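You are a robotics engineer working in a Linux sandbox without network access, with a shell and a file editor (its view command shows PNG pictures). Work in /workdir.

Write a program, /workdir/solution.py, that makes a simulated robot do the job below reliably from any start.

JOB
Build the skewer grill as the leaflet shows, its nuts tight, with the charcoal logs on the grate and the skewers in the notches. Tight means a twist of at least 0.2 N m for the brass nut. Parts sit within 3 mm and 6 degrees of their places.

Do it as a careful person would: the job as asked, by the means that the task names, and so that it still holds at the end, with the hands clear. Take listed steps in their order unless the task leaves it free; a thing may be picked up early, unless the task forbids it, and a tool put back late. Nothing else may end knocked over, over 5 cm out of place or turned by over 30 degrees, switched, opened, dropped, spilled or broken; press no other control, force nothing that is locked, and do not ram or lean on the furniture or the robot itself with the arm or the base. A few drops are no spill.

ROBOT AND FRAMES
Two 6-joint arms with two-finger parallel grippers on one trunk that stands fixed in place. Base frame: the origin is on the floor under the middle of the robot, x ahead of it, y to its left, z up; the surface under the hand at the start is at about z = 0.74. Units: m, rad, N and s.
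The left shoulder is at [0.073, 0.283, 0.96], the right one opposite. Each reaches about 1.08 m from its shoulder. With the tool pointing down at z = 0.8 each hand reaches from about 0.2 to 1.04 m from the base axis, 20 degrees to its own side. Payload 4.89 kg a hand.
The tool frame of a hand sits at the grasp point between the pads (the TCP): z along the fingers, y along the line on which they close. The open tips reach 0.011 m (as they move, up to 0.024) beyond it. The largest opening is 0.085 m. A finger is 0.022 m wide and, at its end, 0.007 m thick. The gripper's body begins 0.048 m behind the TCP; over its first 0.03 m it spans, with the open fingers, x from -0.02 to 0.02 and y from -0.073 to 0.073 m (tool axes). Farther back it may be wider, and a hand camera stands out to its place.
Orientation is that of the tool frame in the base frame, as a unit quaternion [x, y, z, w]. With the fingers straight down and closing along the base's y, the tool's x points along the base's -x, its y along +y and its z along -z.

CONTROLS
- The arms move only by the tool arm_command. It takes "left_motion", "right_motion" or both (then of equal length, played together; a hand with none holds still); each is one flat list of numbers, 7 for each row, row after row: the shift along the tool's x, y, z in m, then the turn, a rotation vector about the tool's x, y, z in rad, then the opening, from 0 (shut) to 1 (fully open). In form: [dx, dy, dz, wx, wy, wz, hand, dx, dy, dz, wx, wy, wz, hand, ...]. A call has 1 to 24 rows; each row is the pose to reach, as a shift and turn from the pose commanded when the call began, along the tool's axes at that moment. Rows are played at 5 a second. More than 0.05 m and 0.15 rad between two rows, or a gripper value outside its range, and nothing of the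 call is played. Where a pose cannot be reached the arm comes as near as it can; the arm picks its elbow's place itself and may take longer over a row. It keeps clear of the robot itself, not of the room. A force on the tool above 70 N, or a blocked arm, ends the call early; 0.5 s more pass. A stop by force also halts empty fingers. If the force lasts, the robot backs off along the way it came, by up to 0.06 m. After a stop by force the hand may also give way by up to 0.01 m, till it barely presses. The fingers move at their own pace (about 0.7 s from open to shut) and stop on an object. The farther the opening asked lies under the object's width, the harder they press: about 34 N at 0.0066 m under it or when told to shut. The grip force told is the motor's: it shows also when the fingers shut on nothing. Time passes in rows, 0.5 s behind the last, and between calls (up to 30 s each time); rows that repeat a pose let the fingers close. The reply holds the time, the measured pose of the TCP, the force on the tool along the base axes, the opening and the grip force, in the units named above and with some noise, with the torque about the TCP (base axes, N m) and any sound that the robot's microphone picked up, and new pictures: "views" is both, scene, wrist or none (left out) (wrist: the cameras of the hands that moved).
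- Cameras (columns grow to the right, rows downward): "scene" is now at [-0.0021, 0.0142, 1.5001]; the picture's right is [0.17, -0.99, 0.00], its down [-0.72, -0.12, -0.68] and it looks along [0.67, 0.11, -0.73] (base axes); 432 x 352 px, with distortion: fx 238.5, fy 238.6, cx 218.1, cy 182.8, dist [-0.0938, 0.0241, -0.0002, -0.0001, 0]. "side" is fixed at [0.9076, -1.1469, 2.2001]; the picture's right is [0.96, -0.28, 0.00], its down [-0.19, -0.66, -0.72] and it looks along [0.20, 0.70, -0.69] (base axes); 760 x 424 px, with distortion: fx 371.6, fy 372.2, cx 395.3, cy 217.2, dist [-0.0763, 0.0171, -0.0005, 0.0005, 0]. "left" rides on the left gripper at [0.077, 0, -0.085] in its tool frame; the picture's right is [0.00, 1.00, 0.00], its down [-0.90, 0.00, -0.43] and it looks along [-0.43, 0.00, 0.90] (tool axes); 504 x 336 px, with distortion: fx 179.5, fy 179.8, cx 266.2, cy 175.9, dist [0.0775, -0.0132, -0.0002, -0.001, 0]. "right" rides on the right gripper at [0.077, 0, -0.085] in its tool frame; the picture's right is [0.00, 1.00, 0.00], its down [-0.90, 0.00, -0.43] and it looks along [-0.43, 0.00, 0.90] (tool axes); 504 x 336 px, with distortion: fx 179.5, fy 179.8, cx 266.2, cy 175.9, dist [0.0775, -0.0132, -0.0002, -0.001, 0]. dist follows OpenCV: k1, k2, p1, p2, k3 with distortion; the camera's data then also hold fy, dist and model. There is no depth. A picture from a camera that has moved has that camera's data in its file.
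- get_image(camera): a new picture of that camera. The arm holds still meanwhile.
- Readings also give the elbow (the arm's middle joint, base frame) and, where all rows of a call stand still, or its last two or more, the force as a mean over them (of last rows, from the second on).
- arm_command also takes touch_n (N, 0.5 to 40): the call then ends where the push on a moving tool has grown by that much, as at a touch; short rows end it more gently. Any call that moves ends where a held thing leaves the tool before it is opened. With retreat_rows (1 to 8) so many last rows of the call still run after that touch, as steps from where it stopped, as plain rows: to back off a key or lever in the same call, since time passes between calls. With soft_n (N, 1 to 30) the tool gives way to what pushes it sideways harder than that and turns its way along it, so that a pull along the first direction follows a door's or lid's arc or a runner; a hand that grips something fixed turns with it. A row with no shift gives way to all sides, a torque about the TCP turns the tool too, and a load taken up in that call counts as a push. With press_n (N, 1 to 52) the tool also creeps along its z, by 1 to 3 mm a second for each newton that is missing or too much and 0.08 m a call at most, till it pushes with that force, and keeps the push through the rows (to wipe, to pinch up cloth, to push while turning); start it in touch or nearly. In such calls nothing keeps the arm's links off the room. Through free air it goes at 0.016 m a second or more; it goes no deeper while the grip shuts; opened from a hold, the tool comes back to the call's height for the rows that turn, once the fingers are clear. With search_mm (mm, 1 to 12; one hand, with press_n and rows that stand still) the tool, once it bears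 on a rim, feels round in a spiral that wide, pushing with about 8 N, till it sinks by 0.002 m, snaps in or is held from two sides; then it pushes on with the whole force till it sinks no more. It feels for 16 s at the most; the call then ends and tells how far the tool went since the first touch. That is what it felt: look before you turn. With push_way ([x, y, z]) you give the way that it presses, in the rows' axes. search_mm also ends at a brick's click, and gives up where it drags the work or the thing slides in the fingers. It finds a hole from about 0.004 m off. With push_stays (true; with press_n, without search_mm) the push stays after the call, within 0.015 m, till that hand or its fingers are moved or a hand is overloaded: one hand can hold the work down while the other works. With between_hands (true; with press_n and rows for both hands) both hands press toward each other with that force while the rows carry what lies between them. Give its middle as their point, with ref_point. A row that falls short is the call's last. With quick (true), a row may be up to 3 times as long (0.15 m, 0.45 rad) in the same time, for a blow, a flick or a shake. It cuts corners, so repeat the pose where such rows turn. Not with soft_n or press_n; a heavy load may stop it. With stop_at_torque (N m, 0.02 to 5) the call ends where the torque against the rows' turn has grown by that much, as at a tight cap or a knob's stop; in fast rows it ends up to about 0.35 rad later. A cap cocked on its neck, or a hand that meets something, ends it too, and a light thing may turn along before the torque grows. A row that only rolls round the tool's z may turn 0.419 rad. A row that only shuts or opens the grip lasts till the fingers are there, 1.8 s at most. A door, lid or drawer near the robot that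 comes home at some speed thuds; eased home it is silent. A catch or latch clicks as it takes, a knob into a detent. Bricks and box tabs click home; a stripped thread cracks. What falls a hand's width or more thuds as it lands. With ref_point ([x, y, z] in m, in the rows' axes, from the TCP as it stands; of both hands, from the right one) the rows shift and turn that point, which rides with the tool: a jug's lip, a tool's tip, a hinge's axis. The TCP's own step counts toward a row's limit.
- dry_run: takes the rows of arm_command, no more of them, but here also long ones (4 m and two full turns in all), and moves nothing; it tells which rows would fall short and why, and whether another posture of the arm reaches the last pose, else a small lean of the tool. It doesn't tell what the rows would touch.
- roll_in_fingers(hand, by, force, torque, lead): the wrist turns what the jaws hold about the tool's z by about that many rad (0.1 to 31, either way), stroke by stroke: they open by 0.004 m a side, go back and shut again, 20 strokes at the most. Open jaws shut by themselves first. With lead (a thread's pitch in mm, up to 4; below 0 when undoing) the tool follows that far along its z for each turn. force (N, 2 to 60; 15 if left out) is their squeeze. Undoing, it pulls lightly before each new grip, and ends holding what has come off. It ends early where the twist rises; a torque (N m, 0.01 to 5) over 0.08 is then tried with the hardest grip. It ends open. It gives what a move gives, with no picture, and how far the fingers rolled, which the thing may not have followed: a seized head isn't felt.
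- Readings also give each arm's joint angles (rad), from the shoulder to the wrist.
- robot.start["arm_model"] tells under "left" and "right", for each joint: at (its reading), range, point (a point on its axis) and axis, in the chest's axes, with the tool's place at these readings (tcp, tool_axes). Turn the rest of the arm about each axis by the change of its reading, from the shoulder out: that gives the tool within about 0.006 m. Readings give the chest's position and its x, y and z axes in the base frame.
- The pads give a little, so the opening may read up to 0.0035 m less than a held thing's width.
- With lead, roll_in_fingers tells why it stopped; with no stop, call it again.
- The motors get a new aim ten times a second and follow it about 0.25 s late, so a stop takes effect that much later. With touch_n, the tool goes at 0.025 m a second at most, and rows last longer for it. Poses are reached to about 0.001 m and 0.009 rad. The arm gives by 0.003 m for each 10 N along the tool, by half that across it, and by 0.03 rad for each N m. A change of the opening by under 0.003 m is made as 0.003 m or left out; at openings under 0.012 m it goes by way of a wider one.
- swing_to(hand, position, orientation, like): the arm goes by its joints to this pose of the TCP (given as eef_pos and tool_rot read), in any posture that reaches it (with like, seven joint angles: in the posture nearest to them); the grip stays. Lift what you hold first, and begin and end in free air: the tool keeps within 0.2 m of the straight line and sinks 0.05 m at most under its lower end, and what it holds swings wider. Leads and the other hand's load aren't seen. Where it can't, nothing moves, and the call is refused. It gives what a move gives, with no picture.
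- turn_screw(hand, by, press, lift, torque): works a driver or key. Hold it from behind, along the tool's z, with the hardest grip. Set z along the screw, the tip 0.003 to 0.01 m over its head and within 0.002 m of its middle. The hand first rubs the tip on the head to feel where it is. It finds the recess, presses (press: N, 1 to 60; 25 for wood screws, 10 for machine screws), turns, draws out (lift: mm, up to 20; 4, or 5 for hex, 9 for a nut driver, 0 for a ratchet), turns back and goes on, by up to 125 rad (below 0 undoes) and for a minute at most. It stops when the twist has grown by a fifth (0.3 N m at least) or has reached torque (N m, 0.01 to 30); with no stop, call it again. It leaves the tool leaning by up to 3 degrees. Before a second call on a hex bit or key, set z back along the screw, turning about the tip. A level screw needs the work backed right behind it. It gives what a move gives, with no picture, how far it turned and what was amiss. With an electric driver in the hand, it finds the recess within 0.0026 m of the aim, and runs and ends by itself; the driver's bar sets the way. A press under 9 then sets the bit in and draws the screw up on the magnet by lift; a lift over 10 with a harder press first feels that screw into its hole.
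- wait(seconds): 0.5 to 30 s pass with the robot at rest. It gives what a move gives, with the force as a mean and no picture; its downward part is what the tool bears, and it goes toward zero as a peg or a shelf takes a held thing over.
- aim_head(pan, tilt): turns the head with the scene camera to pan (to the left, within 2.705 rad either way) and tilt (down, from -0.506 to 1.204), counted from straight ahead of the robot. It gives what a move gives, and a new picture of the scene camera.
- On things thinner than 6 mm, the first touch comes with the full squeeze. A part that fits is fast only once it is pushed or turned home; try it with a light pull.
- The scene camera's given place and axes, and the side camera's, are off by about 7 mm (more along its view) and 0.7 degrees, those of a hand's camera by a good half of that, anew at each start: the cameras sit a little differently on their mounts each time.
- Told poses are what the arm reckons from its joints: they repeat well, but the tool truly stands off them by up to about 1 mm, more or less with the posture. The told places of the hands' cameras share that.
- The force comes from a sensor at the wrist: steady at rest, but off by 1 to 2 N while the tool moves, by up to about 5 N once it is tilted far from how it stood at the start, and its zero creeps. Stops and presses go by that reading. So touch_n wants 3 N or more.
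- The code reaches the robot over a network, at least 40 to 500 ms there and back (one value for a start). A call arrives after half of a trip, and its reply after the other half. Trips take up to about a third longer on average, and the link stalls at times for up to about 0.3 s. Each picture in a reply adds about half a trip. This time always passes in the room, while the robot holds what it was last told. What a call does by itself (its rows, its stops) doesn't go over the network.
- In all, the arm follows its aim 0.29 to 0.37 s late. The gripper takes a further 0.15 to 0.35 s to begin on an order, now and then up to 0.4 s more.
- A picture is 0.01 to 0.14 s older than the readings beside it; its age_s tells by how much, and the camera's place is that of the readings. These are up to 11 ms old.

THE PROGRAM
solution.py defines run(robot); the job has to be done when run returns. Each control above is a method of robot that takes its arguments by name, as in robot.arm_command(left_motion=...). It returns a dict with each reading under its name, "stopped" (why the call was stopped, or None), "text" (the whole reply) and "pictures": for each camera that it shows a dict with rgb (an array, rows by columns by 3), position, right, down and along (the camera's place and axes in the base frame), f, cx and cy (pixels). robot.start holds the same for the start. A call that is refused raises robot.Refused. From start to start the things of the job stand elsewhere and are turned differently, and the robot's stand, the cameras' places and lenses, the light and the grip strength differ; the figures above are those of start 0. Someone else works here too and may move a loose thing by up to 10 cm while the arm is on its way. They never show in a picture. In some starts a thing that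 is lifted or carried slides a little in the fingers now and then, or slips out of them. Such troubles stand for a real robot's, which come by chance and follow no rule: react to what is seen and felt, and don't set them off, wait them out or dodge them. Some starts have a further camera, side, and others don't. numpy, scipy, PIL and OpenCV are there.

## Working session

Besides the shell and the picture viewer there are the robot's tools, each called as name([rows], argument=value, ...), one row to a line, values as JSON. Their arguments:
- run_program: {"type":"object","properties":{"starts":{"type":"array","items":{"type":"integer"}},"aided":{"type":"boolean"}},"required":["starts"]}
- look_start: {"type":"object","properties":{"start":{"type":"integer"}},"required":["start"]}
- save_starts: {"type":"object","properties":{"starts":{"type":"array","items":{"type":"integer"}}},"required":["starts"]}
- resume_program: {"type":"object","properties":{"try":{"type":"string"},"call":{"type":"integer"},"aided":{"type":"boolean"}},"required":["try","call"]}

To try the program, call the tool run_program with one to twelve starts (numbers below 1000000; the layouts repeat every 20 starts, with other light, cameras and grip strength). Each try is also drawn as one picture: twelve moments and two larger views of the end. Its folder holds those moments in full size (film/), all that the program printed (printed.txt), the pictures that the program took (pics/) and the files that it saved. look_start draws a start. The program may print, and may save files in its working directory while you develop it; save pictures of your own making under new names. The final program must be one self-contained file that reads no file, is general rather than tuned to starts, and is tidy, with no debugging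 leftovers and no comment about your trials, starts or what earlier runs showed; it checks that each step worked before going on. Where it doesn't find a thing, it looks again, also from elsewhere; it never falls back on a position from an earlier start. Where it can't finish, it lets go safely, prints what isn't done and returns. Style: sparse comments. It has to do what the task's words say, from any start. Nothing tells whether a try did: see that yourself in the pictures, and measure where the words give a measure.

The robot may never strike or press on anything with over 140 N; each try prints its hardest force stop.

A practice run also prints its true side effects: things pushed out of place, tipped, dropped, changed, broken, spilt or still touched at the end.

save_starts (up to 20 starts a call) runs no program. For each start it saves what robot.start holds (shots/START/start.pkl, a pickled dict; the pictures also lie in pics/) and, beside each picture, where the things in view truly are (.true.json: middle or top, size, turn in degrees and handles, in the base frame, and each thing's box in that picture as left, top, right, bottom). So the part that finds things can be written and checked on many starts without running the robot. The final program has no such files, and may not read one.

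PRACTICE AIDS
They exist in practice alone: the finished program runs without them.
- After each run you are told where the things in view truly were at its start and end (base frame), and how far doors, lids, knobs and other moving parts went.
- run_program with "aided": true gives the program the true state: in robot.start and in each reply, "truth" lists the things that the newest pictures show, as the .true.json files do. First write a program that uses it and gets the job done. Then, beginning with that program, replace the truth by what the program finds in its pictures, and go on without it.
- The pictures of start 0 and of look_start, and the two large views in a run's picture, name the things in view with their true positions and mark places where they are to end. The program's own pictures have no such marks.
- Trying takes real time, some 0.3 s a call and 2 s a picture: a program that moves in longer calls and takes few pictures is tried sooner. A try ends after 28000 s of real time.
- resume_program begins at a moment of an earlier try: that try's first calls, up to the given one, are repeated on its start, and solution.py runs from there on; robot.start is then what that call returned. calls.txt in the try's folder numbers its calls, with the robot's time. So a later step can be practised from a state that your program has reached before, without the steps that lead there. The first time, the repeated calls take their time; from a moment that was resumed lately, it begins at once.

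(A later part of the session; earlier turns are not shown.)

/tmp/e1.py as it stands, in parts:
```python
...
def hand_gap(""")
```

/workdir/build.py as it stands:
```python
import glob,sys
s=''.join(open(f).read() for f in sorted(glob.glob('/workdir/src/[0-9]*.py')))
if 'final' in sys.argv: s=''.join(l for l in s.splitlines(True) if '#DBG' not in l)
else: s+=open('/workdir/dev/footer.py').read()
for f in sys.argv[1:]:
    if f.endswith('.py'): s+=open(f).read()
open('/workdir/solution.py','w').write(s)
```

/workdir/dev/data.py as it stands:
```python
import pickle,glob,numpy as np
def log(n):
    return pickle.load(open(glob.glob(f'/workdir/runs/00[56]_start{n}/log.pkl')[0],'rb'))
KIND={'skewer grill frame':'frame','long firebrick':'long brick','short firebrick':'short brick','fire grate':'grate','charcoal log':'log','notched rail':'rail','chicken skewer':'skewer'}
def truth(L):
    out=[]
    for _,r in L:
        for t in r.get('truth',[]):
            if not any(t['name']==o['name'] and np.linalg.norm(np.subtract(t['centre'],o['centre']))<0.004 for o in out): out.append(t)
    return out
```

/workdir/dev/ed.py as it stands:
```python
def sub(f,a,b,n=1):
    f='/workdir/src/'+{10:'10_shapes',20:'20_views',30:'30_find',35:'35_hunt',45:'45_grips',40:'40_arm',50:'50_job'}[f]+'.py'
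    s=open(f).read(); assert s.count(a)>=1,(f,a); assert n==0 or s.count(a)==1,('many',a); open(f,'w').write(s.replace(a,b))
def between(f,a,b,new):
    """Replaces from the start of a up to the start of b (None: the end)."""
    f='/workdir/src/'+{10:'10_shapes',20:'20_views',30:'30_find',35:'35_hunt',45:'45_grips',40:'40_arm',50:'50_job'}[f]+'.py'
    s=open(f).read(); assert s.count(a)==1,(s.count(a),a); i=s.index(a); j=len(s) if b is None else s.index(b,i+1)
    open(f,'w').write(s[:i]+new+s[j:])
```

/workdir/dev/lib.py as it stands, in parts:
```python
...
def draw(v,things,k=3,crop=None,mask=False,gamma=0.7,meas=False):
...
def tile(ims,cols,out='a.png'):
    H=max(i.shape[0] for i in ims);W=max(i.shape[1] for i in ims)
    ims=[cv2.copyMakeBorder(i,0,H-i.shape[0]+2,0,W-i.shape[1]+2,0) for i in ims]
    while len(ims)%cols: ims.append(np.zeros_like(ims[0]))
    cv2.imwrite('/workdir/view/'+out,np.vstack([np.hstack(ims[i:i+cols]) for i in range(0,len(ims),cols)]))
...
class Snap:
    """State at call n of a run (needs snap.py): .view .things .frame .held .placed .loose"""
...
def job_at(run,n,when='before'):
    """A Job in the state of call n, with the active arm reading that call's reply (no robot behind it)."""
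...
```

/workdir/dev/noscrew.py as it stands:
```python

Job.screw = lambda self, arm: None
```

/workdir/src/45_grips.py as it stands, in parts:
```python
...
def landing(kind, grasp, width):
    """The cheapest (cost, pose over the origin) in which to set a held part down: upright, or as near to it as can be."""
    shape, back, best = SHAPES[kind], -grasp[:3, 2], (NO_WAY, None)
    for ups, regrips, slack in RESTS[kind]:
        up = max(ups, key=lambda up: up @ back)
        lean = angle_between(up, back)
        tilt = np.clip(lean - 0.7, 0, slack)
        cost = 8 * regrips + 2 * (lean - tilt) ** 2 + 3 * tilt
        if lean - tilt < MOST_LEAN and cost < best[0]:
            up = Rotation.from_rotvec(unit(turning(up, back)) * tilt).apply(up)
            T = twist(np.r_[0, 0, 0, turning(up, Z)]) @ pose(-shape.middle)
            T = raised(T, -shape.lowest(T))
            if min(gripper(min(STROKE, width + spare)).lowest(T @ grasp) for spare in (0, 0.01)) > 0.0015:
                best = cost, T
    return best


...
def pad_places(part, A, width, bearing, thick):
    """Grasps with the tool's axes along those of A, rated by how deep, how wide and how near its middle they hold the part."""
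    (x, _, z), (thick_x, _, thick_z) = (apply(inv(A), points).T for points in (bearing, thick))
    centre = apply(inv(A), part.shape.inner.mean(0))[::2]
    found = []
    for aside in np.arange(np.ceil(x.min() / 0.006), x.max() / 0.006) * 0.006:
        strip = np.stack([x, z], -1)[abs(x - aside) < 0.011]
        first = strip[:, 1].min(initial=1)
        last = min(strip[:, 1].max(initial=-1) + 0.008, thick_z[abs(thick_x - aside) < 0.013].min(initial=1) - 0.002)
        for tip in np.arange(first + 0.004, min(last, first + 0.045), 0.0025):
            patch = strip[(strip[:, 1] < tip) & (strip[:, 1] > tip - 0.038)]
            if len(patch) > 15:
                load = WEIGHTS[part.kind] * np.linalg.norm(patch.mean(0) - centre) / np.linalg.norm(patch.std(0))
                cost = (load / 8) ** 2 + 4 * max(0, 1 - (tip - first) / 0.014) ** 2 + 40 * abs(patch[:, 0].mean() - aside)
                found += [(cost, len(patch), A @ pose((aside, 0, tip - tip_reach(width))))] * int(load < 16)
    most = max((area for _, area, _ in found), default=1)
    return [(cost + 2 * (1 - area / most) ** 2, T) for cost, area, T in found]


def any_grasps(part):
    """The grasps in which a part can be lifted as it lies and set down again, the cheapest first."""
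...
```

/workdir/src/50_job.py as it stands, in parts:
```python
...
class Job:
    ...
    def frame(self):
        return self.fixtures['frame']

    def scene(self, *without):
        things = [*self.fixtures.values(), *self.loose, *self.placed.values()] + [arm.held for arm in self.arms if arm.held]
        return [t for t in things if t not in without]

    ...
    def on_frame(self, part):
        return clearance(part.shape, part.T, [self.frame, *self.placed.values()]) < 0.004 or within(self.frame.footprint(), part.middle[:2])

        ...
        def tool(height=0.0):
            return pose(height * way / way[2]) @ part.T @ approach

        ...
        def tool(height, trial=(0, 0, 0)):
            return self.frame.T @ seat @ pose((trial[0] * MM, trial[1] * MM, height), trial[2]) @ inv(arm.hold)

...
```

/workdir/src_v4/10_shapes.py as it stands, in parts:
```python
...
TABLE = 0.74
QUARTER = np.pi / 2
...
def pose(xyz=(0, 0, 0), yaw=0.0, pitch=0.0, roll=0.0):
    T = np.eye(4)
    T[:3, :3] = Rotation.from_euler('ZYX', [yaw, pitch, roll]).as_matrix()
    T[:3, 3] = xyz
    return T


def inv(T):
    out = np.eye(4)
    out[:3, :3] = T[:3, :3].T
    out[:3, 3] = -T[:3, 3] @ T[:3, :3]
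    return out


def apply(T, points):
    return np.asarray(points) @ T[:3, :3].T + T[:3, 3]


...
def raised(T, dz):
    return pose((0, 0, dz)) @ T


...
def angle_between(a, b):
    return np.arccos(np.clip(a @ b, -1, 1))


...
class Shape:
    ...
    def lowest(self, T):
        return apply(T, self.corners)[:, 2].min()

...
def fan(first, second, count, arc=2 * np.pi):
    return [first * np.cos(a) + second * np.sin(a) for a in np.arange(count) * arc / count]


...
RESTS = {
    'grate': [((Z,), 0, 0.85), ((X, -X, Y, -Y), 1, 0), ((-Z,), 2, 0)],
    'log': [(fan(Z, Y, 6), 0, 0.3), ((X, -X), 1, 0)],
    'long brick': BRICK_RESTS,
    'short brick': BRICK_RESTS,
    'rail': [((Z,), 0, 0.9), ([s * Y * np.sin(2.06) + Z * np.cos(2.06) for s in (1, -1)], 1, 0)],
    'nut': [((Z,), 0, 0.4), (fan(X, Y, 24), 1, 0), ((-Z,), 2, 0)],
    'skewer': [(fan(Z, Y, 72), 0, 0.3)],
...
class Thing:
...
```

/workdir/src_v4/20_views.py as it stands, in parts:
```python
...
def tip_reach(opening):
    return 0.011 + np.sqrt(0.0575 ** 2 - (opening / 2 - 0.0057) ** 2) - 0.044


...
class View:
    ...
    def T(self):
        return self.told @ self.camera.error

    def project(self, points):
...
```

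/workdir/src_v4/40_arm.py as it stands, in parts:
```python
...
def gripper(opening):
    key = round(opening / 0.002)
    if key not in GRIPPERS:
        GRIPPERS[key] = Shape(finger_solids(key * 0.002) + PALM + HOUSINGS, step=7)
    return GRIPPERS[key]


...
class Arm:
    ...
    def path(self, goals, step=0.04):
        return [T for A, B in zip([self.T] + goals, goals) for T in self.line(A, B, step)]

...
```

```bash
cd /workdir; grep -v "stays\|  part \|  frame \|held" runs/015_start11/notes.txt | cut -c1-190 | head -60
```

```text
0 shift log [737.1 61.4 800.9] up [-0.0 -0.0 100.0] to [570.0 -10.0 739.9] [0.0 0.0 100.0] 7.05 0.175 right w 60 80 tool [20.5 -3.2 -97.8]
14   sits log (0, 0) [-5.9 -1.3 -0.0 -0.0 -0.0 14.5] 0.819
14 UNPLACED log (0, 0, 47.0, 0)
14   sits log (-70.5, 0) [-2.5 0.0 -0.0 -0.0 0.1 3.6] 0.906
14 UNPLACED log (-70.5, 0, 47.0, 0)
14   sits rail (0, 58.0) [-0.4 -0.3 0.5 0.0 -0.6 -1.5] 0.897
14   sits rail (0, -58.0) [-0.7 0.2 0.5 -1.3 1.9 3.0] 0.841
14     hunt log [723.2 -80.4 800.9] up [0.0 0.0 100.0] yaw -94.7 1.13 0.904 0.0537
14     hunt log [723.2 -80.4 800.9] up [0.0 0.0 100.0] yaw -94.7 1.13 0.904 0.0537
14     hunt log [723.2 -80.4 800.9] up [0.0 0.0 100.0] yaw -94.7 1.13 0.904 0.0537
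14     hunt log [729.9 -17.9 800.9] up [-0.0 0.0 100.0] yaw -94 1.15 0.914 0.0649
14     hunt log [729.9 -17.9 800.9] up [-0.0 0.0 100.0] yaw -94 1.15 0.914 0.0641
14     hunt log [729.9 -18.0 800.9] up [0.0 0.0 100.0] yaw -94 1.15 0.912 0.0641
14 shift log [740.6 56.3 800.9] up [0.0 0.0 100.0] to [570.0 -10.0 739.9] [0.0 0.0 100.0] 4.69 0.175 right w 60 67 tool [0.0 0.0 -100.0]
19   shut 60.2 [-2.0 -0.9 7.1] [-0.2 1.1 -2.4 3.8 -4.2 -9.8]
19   gripped [0.3 0.3 0.0 0.0 -0.0 -4.4]
22   laid [0.0 -0.5 -0.1 -1.9 0.0 1.7]
27     hunt log [569.8 -10.4 753.9] up [0.0 0.0 100.0] yaw 90.3 1.77 0.982 0.616
27     hunt log [569.8 -10.4 753.9] up [0.0 0.0 100.0] yaw 90.3 1.77 0.982 0.616
27     hunt log [569.8 -10.4 753.9] up [-0.0 -0.0 100.0] yaw -89.7 1.77 0.982 0.616
```

```bash
cd /workdir/dev && export OMP_NUM_THREADS=1 OPENBLAS_NUM_THREADS=1 && cat > x2.py <<'EOF'
from lib import *
run,n='011_start11',245
j=job_at(run,n,'after'); nut=[t for t in j.loose if t.kind=='nut' and j.on_frame(t)][0]
F=inv(j.frame.T); print('nut in frame',apply(F,nut.middle)*1000,(F@nut.T)[:3,2])
ims=[]
for k in (243,244,245):
    s=Snap(run,k); v=s.view; c=v.project(nut.middle); ims.append(draw(v,[nut],4,(c[0]-55,c[1]-45,c[0]+55,c[1]+45)))
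tile(ims,3)
g=any_grasps(nut); print(len(g))
others=j.scene(nut)
res=sorted([(hand_gap(nut.T@x.T,x.width+0.007,others),x.width,x.cost,(F@nut.T@x.T)[:3,2].round(2).tolist(),(F@nut.T@x.T)[:3,1].round(2).tolist()) for x in g],reverse=True)
for r in res[:8]: print(r)
EOF
python3 x2.py
```

```text
nut in frame [104.38  22.95  59.55] [-0.32 -0.95  0.  ]
753
(np.float64(-0.003304770410297496), 0.014199999999999999, np.float64(11.461238340678303), [0.2, -0.07, -0.98], [0.32, 0.95, -0.0])
(np.float64(-0.0033047704102974994), 0.014199999999999999, np.float64(11.461238340678303), [0.2, -0.07, -0.98], [-0.32, -0.95, 0.0])
(np.float64(-0.0035550668173736574), 0.014199999999999999, np.float64(11.108237058143063), [-0.0, -0.0, -1.0], [0.32, 0.95, -0.0])
(np.float64(-0.003555066817373661), 0.014199999999999999, np.float64(11.108237058143063), [-0.0, -0.0, -1.0], [-0.32, -0.95, 0.0])
(np.float64(-0.0035829634930189137), 0.025, np.float64(5.459701712210927), [0.29, 0.54, -0.79], [-0.94, 0.31, -0.13])
(np.float64(-0.003582963493018917), 0.025, np.float64(5.459701712210927), [0.29, 0.54, -0.79], [0.94, -0.31, 0.13])
(np.float64(-0.0036221204167876386), 0.014199999999999999, np.float64(11.397662498410881), [-0.2, 0.07, -0.98], [0.32, 0.95, -0.0])
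(np.float64(-0.003622120416787642), 0.014199999999999999, np.float64(11.397662498410881), [-0.2, 0.07, -0.98], [-0.32, -0.95, 0.0])
```

View /workdir/view/a.png

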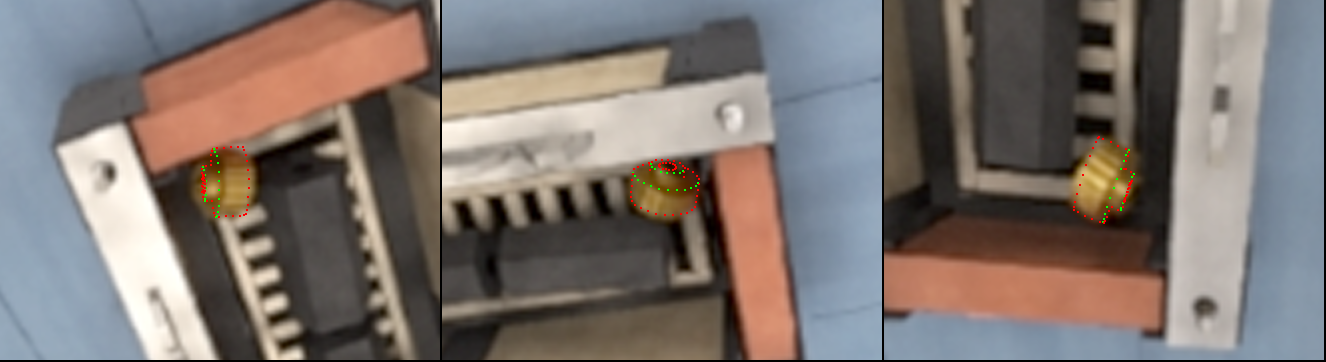

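```bash
cd /workdir && awk '$1>=240 && $1<=275' runs/011_start2/notes.txt | grep -v "stays\|  frame \|held\|sits" | cut -c1-150 | head -30
```

```text
240 choose nut [586.2 317.5] (135.2, 58.0) 0.33 left lean 0 gcost 0 open 55 roll 0
242   part [0.4 -0.7 0.0 -0.0 -0.0 -109.6] 0.917
243   part [0.4 -0.6 0.0 -0.0 0.0 209.5] 0.854
245   part [-0.1 -0.3 0.0 -0.0 -0.0 -75.2] 0.875
246   shut 24.8 [0.7 -0.7 -0.1] [-0.4 -0.1 0.3 5.8 -2.6 -77.9]
246   gripped [0.1 0.0 -0.0 -0.0 -0.0 -0.0]
248 TROUBLE the nut has slipped out of the fingers [588.0 317.8 898.0]
251     hunt nut [546.3 322.3 747.1] up [-0.0 -0.0 100.0] yaw 107 1.76 0.944 0.65
251     hunt nut [546.3 322.2 747.1] up [-0.0 0.0 100.0] yaw -139 1.76 0.944 0.649
251     hunt nut [546.4 322.2 747.1] up [-0.0 0.0 100.0] yaw -140 1.76 0.944 0.646
251 choose nut [546.4 322.2] (-135.2, 58.0) 0.325 left lean 0 gcost 0 open 55 roll 0
252   part [0.4 0.9 -0.0 -0.0 0.0 70.3] 0.812
253   part [0.1 1.6 -0.0 -0.0 -0.0 60.9] 0.688
255   part [0.0 0.2 -0.0 0.0 0.0 60.3] 0.521
256   shut 24.8 [1.1 0.4 0.2] [-0.4 -0.1 -0.1 0.7 -3.9 59.5]
256   gripped [0.0 0.2 -0.0 0.0 0.0 -0.0]
257 TROUBLE the nut has slipped out of the fingers [543.8 322.0 786.7]
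261     hunt nut [546.3 323.3 747.1] up [-0.0 -0.0 100.0] yaw -120 1.76 1 0.593
261     hunt nut [546.3 323.4 747.1] up [-0.0 -0.0 100.0] yaw -130 1.76 1 0.589
261     hunt nut [546.3 323.4 747.1] up [-0.0 -0.0 100.0] yaw -129 1.76 1 0.589
261 choose nut [546.3 323.3] (135.2, 58.0) 0.0284 left lean 0 gcost 0 open 55 roll 0
262   part [0.8 -0.7 -0.0 0.0 -0.0 -14.5] 0.833
263   part [0.4 -0.9 -0.0 0.0 -0.0 -34.2] 0.625
265   part [0.3 -1.1 -0.0 -0.0 -0.0 19.1] 0.667
266   shut 24.4 [0.7 -0.9 0.0] [-0.8 0.0 0.1 -1.9 6.0 20.9]
266   gripped [-0.0 -0.2 -0.0 0.0 0.0 -0.0]
271   off [0.0 0.3 15.3 8.1 -2.6 -0.0] (0, 0, 0)
272   in row 3 (left hand): TOUCH [0.2 0.6 12.2 6.6 -1.2 0.0] [1.4 -0.7 0.7]
274   off [0.5 0.0 15.6 -0.4 -5.5 -0.0] (0, 0, 0)
275   in row 4 (left hand): TOUCH [0.2 0.2 11.9 -0.4 -5.5 -0.0] [0.7 0.0 0.6]
```

```bash
cd /workdir && echo "STEPS = 6" > dev/short.py && python3 dev/mkresume.py 011_start2 261 dev/noscrew.py dev/short.py
```

```text
(no output)
```

resume_program(try="011_start2", call=261)

```text
start 2: the program ran to its end; ended at 909 s after 41 calls; force stops 0; side effects: none; picture: runs/016_start2/film.png
truly, at the start (base frame, m): skewer grill frame middle [0.71, -0.06, 0.793], turned -90.0 degrees; long firebrick middle [0.475, 0.393, 0.77], turned 109.0 degrees; long firebrick middle [0.874, 0.126, 0.77], turned -41.0 degrees; long firebrick middle [0.649, 0.204, 0.77], turned -116.0 degrees; long firebrick middle [0.741, 0.165, 0.77], turned 95.0 degrees; short firebrick middle [0.56, 0.211, 0.77], turned 103.0 degrees; short firebrick middle [0.641, 0.417, 0.77], turned 48.0 degrees; fire grate middle [0.642, -0.277, 0.749], turned -4.0 degrees; charcoal log middle [0.637, 0.309, 0.754], turned 87.0 degrees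; charcoal log middle [0.797, 0.232, 0.754], turned -53.0 degrees; charcoal log middle [0.845, 0.346, 0.754], turned -22.0 degrees; notched rail middle [0.47, -0.096, 0.751], turned -88.0 degrees; notched rail middle [0.535, -0.066, 0.751], turned -90.0 degrees; chicken skewer middle [0.698, -0.409, 0.759], turned -114.0 degrees; chicken skewer middle [0.677, -0.455, 0.759], turned -112.0 degrees; chicken skewer middle [0.657, -0.502, 0.759], turned -116.0 degrees
truly, at the end (base frame, m): skewer grill frame middle [0.71, -0.06, 0.793], turned -90.0 degrees; long firebrick middle [0.769, 0.003, 0.799], turned 90.0 degrees; long firebrick middle [0.651, -0.123, 0.799], turned -90.0 degrees; long firebrick middle [0.768, -0.123, 0.799], turned -90.0 degrees; long firebrick middle [0.651, 0.003, 0.799], turned 90.0 degrees; short firebrick middle [0.709, -0.194, 0.799], turned 0.0 degrees; short firebrick middle [0.709, 0.075, 0.799], turned 0.0 degrees; fire grate middle [0.71, -0.06, 0.778], turned 90.0 degrees; charcoal log middle [0.71, 0.011, 0.801], turned -85.0 degrees; charcoal log middle [0.71, -0.131, 0.801], turned 83.0 degrees; charcoal log middle [0.71, -0.06, 0.801], turned -60.0 degrees; notched rail middle [0.768, -0.059, 0.84], turned -90.0 degrees; notched rail middle [0.652, -0.061, 0.84], turned -90.0 degrees; chicken skewer middle [0.698, -0.409, 0.759], turned -114.0 degrees; chicken skewer middle [0.677, -0.455, 0.759], turned -112.0 degrees; chicken skewer middle [0.657, -0.502, 0.759], turned -116.0 degrees
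Not in place: 3 x nut, 4 x skewer.
```

```bash
cd /workdir; grep -v "stays\|  frame \|sits" runs/016_start2/notes.txt | cut -c1-190 | head -70
```

```text
0 choose nut [546.3 323.3] (135.2, -58.0) 0.0428 left lean 0 gcost 0 open 55 roll 0
1   part [0.8 -0.5 -0.0 -0.0 -0.0 68.5] 0.938
2   part [1.3 -1.0 -0.0 0.0 0.0 -612.7] 0.729
2 TROUBLE the nut lies the other way up [545.0 322.3 793.9]
6 shift nut [546.6 323.0 747.1] up [-0.0 -0.0 -100.0] to [540.0 20.0 754.2] [0.0 0.0 -100.0] 17.3 0.0671 left w 25 55 tool [0.0 0.0 -100.0]
7   part [-0.1 0.0 -0.0 0.0 -0.0 77.4] 0.717
8   part [-0.3 0.2 -0.0 -0.0 -0.0 -339.1] 0.867
10   part [0.3 0.1 -0.0 0.0 -0.0 315.3] 0.85
11   shut 24.8 [0.4 -0.1 0.6] [-0.2 0.1 0.2 -0.6 -4.0 -314.2]
11   gripped [-0.3 0.3 -0.0 -0.0 -0.0 0.0]
12   held [-0.0 -0.0 -0.0 -0.0 -0.0 0.0] 0.854 F [0.5 -0.3 -1.1] open 24.8
15   laid [-0.4 0.1 0.1 1.2 -3.2 1.4]
20     hunt nut [540.3 19.8 747.1] up [-0.0 -0.0 100.0] yaw 150 1.77 1 0.601
20     hunt nut [540.3 19.8 747.1] up [0.0 0.0 100.0] yaw -30.6 1.77 1 0.601
20     hunt nut [540.3 19.8 747.1] up [-0.0 -0.0 100.0] yaw 165 1.77 1 0.601
20 choose nut [540.2 19.8] (-135.2, 58.0) 0.329 right lean 0 gcost 0 open 55 roll 0
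22   part [1.3 1.1 -0.0 0.0 -0.0 -92.0] 0.896
23   part [0.5 0.8 -0.0 0.0 0.0 -605.4] 0.625
23 TROUBLE the nut lies the other way up [539.8 19.6 794.1]
27 shift nut [539.7 20.0 747.1] up [-0.0 0.0 -100.0] to [540.0 20.0 754.2] [0.0 0.0 -100.0] 17.3 0.0671 right w 25 55 tool [0.0 -0.0 -100.0]
28   part [0.3 0.1 -0.0 0.0 -0.0 232.3] 0.82
29   part [0.2 0.0 -0.0 -0.0 -0.0 317.1] 0.85
31   part [0.0 0.3 -0.0 0.0 -0.0 237.4] 0.836
32   shut 24.4 [-0.7 -0.7 1.4] [-0.3 0.2 0.2 0.2 6.0 -239.0]
32   gripped [0.1 -0.0 -0.0 0.0 -0.0 0.0]
33   held [0.0 -0.0 -0.0 0.0 0.0 0.0] 0.85 F [-0.4 -0.8 0.3] open 24.4
35   laid [0.9 -0.7 -0.0 2.8 2.8 5.0]
40     hunt nut [540.5 20.6 747.1] up [-0.0 0.0 100.0] yaw -59.6 1.76 1 0.587
40     hunt nut [540.5 20.6 747.1] up [-0.0 -0.0 100.0] yaw -150 1.76 1 0.587
40     hunt nut [540.5 20.6 747.1] up [-0.0 -0.0 100.0] yaw -150 1.75 1 0.584
```

```bash
cd /workdir && cat > /tmp/e4.py <<'EOF'
import sys; sys.path.insert(0,'/workdir/dev')
from ed import *
sub(10,"(fan(X, Y, 24), 1, 0), ((-Z,), 2, 0)]","(fan(X, Y, 24), 1, 0.2), ((-Z,), 2, 0)]")
between(45,"""    for ups, regrips, slack in RESTS[kind]:
        up = max(ups""","        cost = 8 * regrips","""    for (ups, regrips, slack), easy in itertools.product(RESTS[kind], (0.7, 0)):
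        up = max(ups, key=lambda up: up @ back)
        lean = angle_between(up, back)
        tilt = np.clip(lean - easy, 0, slack)
""")
sub(45,"""    found = []
    for aside in np.arange(np.ceil(x.min() / 0.006), x.max() / 0.006) * 0.006:""","""    found, step = [], min(0.006, part.shape.radius / 8)
    for aside in np.arange(np.ceil(x.min() / step), x.max() / step) * step:""")
EOF
python3 /tmp/e4.py; cd dev; export OMP_NUM_THREADS=1 OPENBLAS_NUM_THREADS=1; cat > x3.py <<'EOF'
from lib import *
for name,R in (('flipped',pose(roll=np.pi)),('rim',pose(roll=QUARTER))):
    nut=Thing('nut',pose((0.55,0.0,0))@R); nut.T=raised(nut.T,TABLE-nut.bottom)
    t=time.time(); g=any_grasps(nut); print(name,len(g),time.time()-t)
    seen=set()
    for x in g:
        if round(x.cost,2) in seen: continue
        seen.add(round(x.cost,2))
        c,L=landing('nut',x.T,x.width); tool=nut.T@x.T
        tip=apply(tool,(0,0,tip_reach(x.width)))-nut.middle
        print(round(x.cost,2),x.width,'lean',np.degrees(angle_between(-tool[:3,2],Z)).round(),'tip',(tip*1000).round(1),'low',round((gripper(x.width).lowest(tool)-TABLE)*1000,1),'| land',round(c,2),'up',L[2,:3].round(2),'lean',np.degrees(angle_between(-(L@x.T)[:3,2],Z)).round(),'low',round(gripper(x.width).lowest(L@x.T)*1000,1))
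        if len(seen)>6: break
EOF
python3 x3.py
```

```text
flipped 368 0.23708105087280273
13.55 0.025 lean 25.0 tip [-0.1  0.2 -0.5] low 1.9 | land 10.36 up [ 0.48  0.85 -0.2 ] lean 54.0 low 2.3
13.56 0.025 lean 25.0 tip [-0.2  0.1 -0.5] low 1.9 | land 10.36 up [ 0.85  0.48 -0.2 ] lean 54.0 low 2.3
13.57 0.025 lean 25.0 tip [ 0.2 -0.4 -0.8] low 1.6 | land 10.36 up [-0.48 -0.85 -0.2 ] lean 54.0 low 2.1
13.58 0.025 lean 37.0 tip [0.  2.9 2.1] low 2.5 | land 9.65 up [ 0.    0.98 -0.2 ] lean 42.0 low 3.9
13.59 0.025 lean 37.0 tip [2.1 2.1 1.9] low 2.4 | land 9.65 up [-0.69  0.69 -0.2 ] lean 42.0 low 3.7
13.6 0.025 lean 25.0 tip [ 0.2  0.2 -0.5] low 1.9 | land 10.35 up [-0.69  0.69 -0.2 ] lean 54.0 low 4.4
13.65 0.025 lean 45.0 tip [0.  2.6 2.5] low 1.8 | land 9.24 up [ 0.    1.   -0.09] lean 40.0 low 3.6
rim 1048 0.3028073310852051
3.11 0.025 lean 37.0 tip [ 0.   0.2 -3.3] low 2.6 | land 1.75 up [0.   0.39 0.92] lean 30.0 low 2.0
3.27 0.025 lean 45.0 tip [ 0.   0.4 -2.9] low 1.7 | land 1.5 up [0.   0.39 0.92] lean 22.0 low 3.4
3.31 0.025 lean 45.0 tip [ 0.   1.7 -1.7] low 3.0 | land 1.5 up [0.   0.39 0.92] lean 22.0 low 2.7
3.32 0.025 lean 25.0 tip [ 0.  -3.4 -5.5] low 2.3 | land 2.28 up [0.   0.39 0.92] lean 42.0 low 2.6
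3.39 0.025 lean 45.0 tip [ 0.   2.9 -0.4] low 4.3 | land 1.5 up [0.   0.39 0.92] lean 22.0 low 2.0
3.56 0.025 lean 52.0 tip [ 0.   1.7 -1.3] low 2.5 | land 1.34 up [0.   0.39 0.92] lean 15.0 low 4.1
3.63 0.025 lean 52.0 tip [0.  2.8 0.1] low 3.9 | land 1.34 up [0.   0.39 0.92] lean 15.0 low 3.6
```

```bash
cd /workdir && echo "STEPS = 7" > dev/short.py && python3 dev/mkresume.py 011_start2 261 dev/noscrew.py dev/short.py
```

```text
(no output)
```

resume_program(try="011_start2", call=261)

```text
start 2: the program ran to its end; ended at 974 s after 68 calls; force stops 0; side effects: none; picture: runs/017_start2/film.png
truly, at the start (base frame, m): skewer grill frame middle [0.71, -0.06, 0.793], turned -90.0 degrees; long firebrick middle [0.475, 0.393, 0.77], turned 109.0 degrees; long firebrick middle [0.874, 0.126, 0.77], turned -41.0 degrees; long firebrick middle [0.649, 0.204, 0.77], turned -116.0 degrees; long firebrick middle [0.741, 0.165, 0.77], turned 95.0 degrees; short firebrick middle [0.56, 0.211, 0.77], turned 103.0 degrees; short firebrick middle [0.641, 0.417, 0.77], turned 48.0 degrees; fire grate middle [0.642, -0.277, 0.749], turned -4.0 degrees; charcoal log middle [0.637, 0.309, 0.754], turned 87.0 degrees; charcoal log middle [0.797, 0.232, 0.754], turned -53.0 degrees; charcoal log middle [0.845, 0.346, 0.754], turned -22.0 degrees; notched rail middle [0.47, -0.096, 0.751], turned -88.0 degrees; notched rail middle [0.535, -0.066, 0.751], turned -90.0 degrees; chicken skewer middle [0.698, -0.409, 0.759], turned -114.0 degrees; chicken skewer middle [0.677, -0.455, 0.759], turned -112.0 degrees; chicken skewer middle [0.657, -0.502, 0.759], turned -116.0 degrees
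truly, at the end (base frame, m): skewer grill frame middle [0.71, -0.06, 0.793], turned -90.0 degrees; long firebrick middle [0.769, 0.003, 0.799], turned 90.0 degrees; long firebrick middle [0.651, -0.123, 0.799], turned -90.0 degrees; long firebrick middle [0.768, -0.123, 0.799], turned -90.0 degrees; long firebrick middle [0.651, 0.003, 0.799], turned 90.0 degrees; short firebrick middle [0.709, -0.194, 0.799], turned 0.0 degrees; short firebrick middle [0.709, 0.075, 0.799], turned 0.0 degrees; fire grate middle [0.71, -0.06, 0.778], turned 90.0 degrees; charcoal log middle [0.71, 0.01, 0.801], turned -85.0 degrees; charcoal log middle [0.71, -0.131, 0.801], turned 83.0 degrees; charcoal log middle [0.71, -0.06, 0.801], turned -60.0 degrees; notched rail middle [0.768, -0.06, 0.84], turned -90.0 degrees; notched rail middle [0.652, -0.061, 0.84], turned -90.0 degrees; chicken skewer middle [0.698, -0.409, 0.759], turned -114.0 degrees; chicken skewer middle [0.677, -0.455, 0.759], turned -112.0 degrees; chicken skewer middle [0.657, -0.502, 0.759], turned -116.0 degrees
Not in place: 1 x nut, 4 x skewer.
```

```bash
cd /workdir; grep -v "stays\|  frame \|sits" runs/017_start2/notes.txt | cut -c1-190 | head -70
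```

```text
0 choose nut [546.3 323.3] (135.2, -58.0) 0.0428 left lean 0 gcost 0 open 55 roll 0
1   part [0.9 -0.5 -0.0 -0.0 -0.0 113.1] 0.917
2   part [1.2 -1.1 -0.0 0.0 0.0 -600.5] 0.708
2 TROUBLE the nut lies the other way up [545.0 322.3 794.0]
6 shift nut [546.4 323.0 747.1] up [-0.0 -0.0 -100.0] to [538.3 26.7 755.1] [94.4 -26.5 -19.8] 13.6 0.0671 left w 25 55 tool [26.3 33.0 -90.6]
8   part [0.2 0.1 -0.0 -0.0 -0.0 -410.4] 0.867
9   part [-0.7 0.9 -0.0 0.0 -0.0 170.8] 0.885
11   part [-1.3 0.1 -0.0 0.0 0.0 -3.8] 0.789
12   shut 24.8 [-0.3 -0.6 -1.1] [1.1 0.7 -0.8 5.7 0.7 7.0]
12   gripped [-0.0 0.7 -0.0 -0.0 -0.0 -2.8]
13   held [0.0 0.0 0.0 0.0 0.0 -0.1] 0.842 F [0.5 -0.9 -2.3] open 24.8
15   laid [-2.8 0.9 0.3 -3.1 -0.6 -5.8]
20     hunt nut [539.3 22.4 752.5] up [86.6 50.0 -0.0] yaw 14.3 1.2 0.769 0.263
20     hunt nut [539.3 22.4 752.5] up [86.6 50.0 -0.0] yaw 14.3 1.2 0.769 0.263
20     hunt nut [539.3 22.4 752.5] up [86.6 50.0 -0.0] yaw 14.6 1.2 0.763 0.263
20 shift nut [539.3 22.4 752.5] up [86.6 50.0 -0.0] to [538.0 22.0 742.5] [27.5 27.5 92.1] 4.24 0.0671 left w 25 55 tool [5.2 63.4 -77.1]
21   part [-0.4 0.7 0.8 26.7 15.4 -0.0] 0.841
22   part [0.5 -0.9 0.3 -29.1 -16.8 0.0] 0.773
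24   part [-0.1 0.2 -0.2 11.7 6.7 -0.0] 0.773
25   shut 24.4 [-1.2 -0.9 -0.8] [-0.5 0.3 0.1 -8.7 -9.4 7.3]
25   gripped [-0.3 0.3 -0.4 2.8 2.8 -0.0]
26   held [0.0 -0.0 -0.0 -0.1 -0.2 0.0] 0.864 F [-0.8 -1.2 -2.5] open 24.4
28   laid [0.1 -0.4 1.0 -0.9 -0.5 1.5]
33     hunt nut [538.0 22.5 747.1] up [-0.0 0.0 100.0] yaw -158 1.87 1 0.699
33     hunt nut [538.0 22.5 747.1] up [-0.0 -0.0 100.0] yaw 133 1.86 1 0.693
33     hunt nut [538.0 22.5 747.1] up [-0.0 -0.0 100.0] yaw 147 1.86 1 0.693
33 choose nut [538.0 22.5] (-135.2, 58.0) 0.325 right lean 0 gcost 0 open 55 roll 0
35   part [-0.1 -0.3 0.0 -0.0 0.0 124.5] 0.896
36   part [-0.4 -0.6 0.0 0.0 0.0 -324.2] 0.917
38   part [-0.2 0.8 0.0 0.0 0.0 122.8] 0.979
39   shut 24.4 [-0.6 -0.5 1.0] [0.2 0.9 -0.0 0.4 -2.0 123.1]
39   gripped [0.2 -0.1 0.0 -0.0 0.0 0.0]
40   held [0.0 -0.0 -0.0 -0.0 0.0 0.0] 1 F [0.0 -0.3 0.0] open 24.4
41   held [0.0 -0.0 -0.0 -0.0 -0.0 0.0] 0.964 F [-0.2 -0.3 1.6] open 24.4
42   held [0.0 -0.0 -0.0 -0.0 -0.0 0.0] 0.964 F [-0.2 0.9 0.8] open 24.4
43   off [-0.4 -0.4 14.9 -4.0 0.0 -0.0] (0, 0, 0)
44   in row 5 (right hand): TOUCH [-0.3 -0.4 6.1 -6.0 2.0 -0.0] [-0.3 0.4 1.5]
46 choose nut [598.3 -75.7] (135.2, -58.0) 4.15 left lean 0 gcost 0 open 55 roll 0
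49   part [-0.3 0.7 -0.0 0.0 0.0 40.4] 0.896
50   part [0.0 0.0 0.0 0.0 0.0 0.0] None
52   part [0.0 0.0 0.0 0.0 0.0 0.0] None
53   shut 24.4 [1.0 -0.1 0.2] [0.6 0.4 0.3 -6.3 3.5 1.1]
53   gripped [0.0 0.0 0.0 0.0 0.0 0.0]
54   held [-0.1 -0.0 0.0 0.0 0.1 0.0] 0.955 F [1.1 -0.7 -1.0] open 24.4
55   held [-0.0 0.0 0.0 0.0 0.0 0.0] 0.964 F [1.1 -0.2 -0.1] open 24.4
56   held [-0.0 0.0 0.0 0.0 0.0 0.0] 0.964 F [1.2 -0.5 -0.1] open 24.4
57   off [0.0 -0.1 14.9 -2.9 7.3 -0.0] (0, 0, 0)
58   in row 5 (left hand): TOUCH [0.0 0.4 6.6 -2.7 2.9 -0.0] [0.5 -0.4 2.2]
60 shift nut [595.3 -173.5 747.1] up [-0.0 -0.0 100.0] to [540.0 -10.0 740.0] [0.0 0.0 100.0] 0.724 0.0424 left w 25 55 tool [19.7 6.5 -97.8]
61   part [0.4 -0.3 -0.0 -0.0 0.0 7.5] 1
62   part [0.0 0.3 0.0 -0.0 0.0 -102.4] 0.854
64   part [-0.5 -0.5 0.0 0.0 0.0 110.7] 0.958
65   shut 24.8 [0.3 -1.1 -0.8] [-0.2 -0.8 -0.2 -22.6 2.3 105.8]
65   gripped [0.3 0.1 0.0 -0.0 0.0 0.2]
66 TEXT row 7 (left hand): the held thing left the tool; the commanded pose is now the measured one
66 TROUBLE the nut has slipped out of the fingers [590.8 -174.7 792.9]
```

```bash
cd /workdir && python3 build.py
```

```text
(no output)
```

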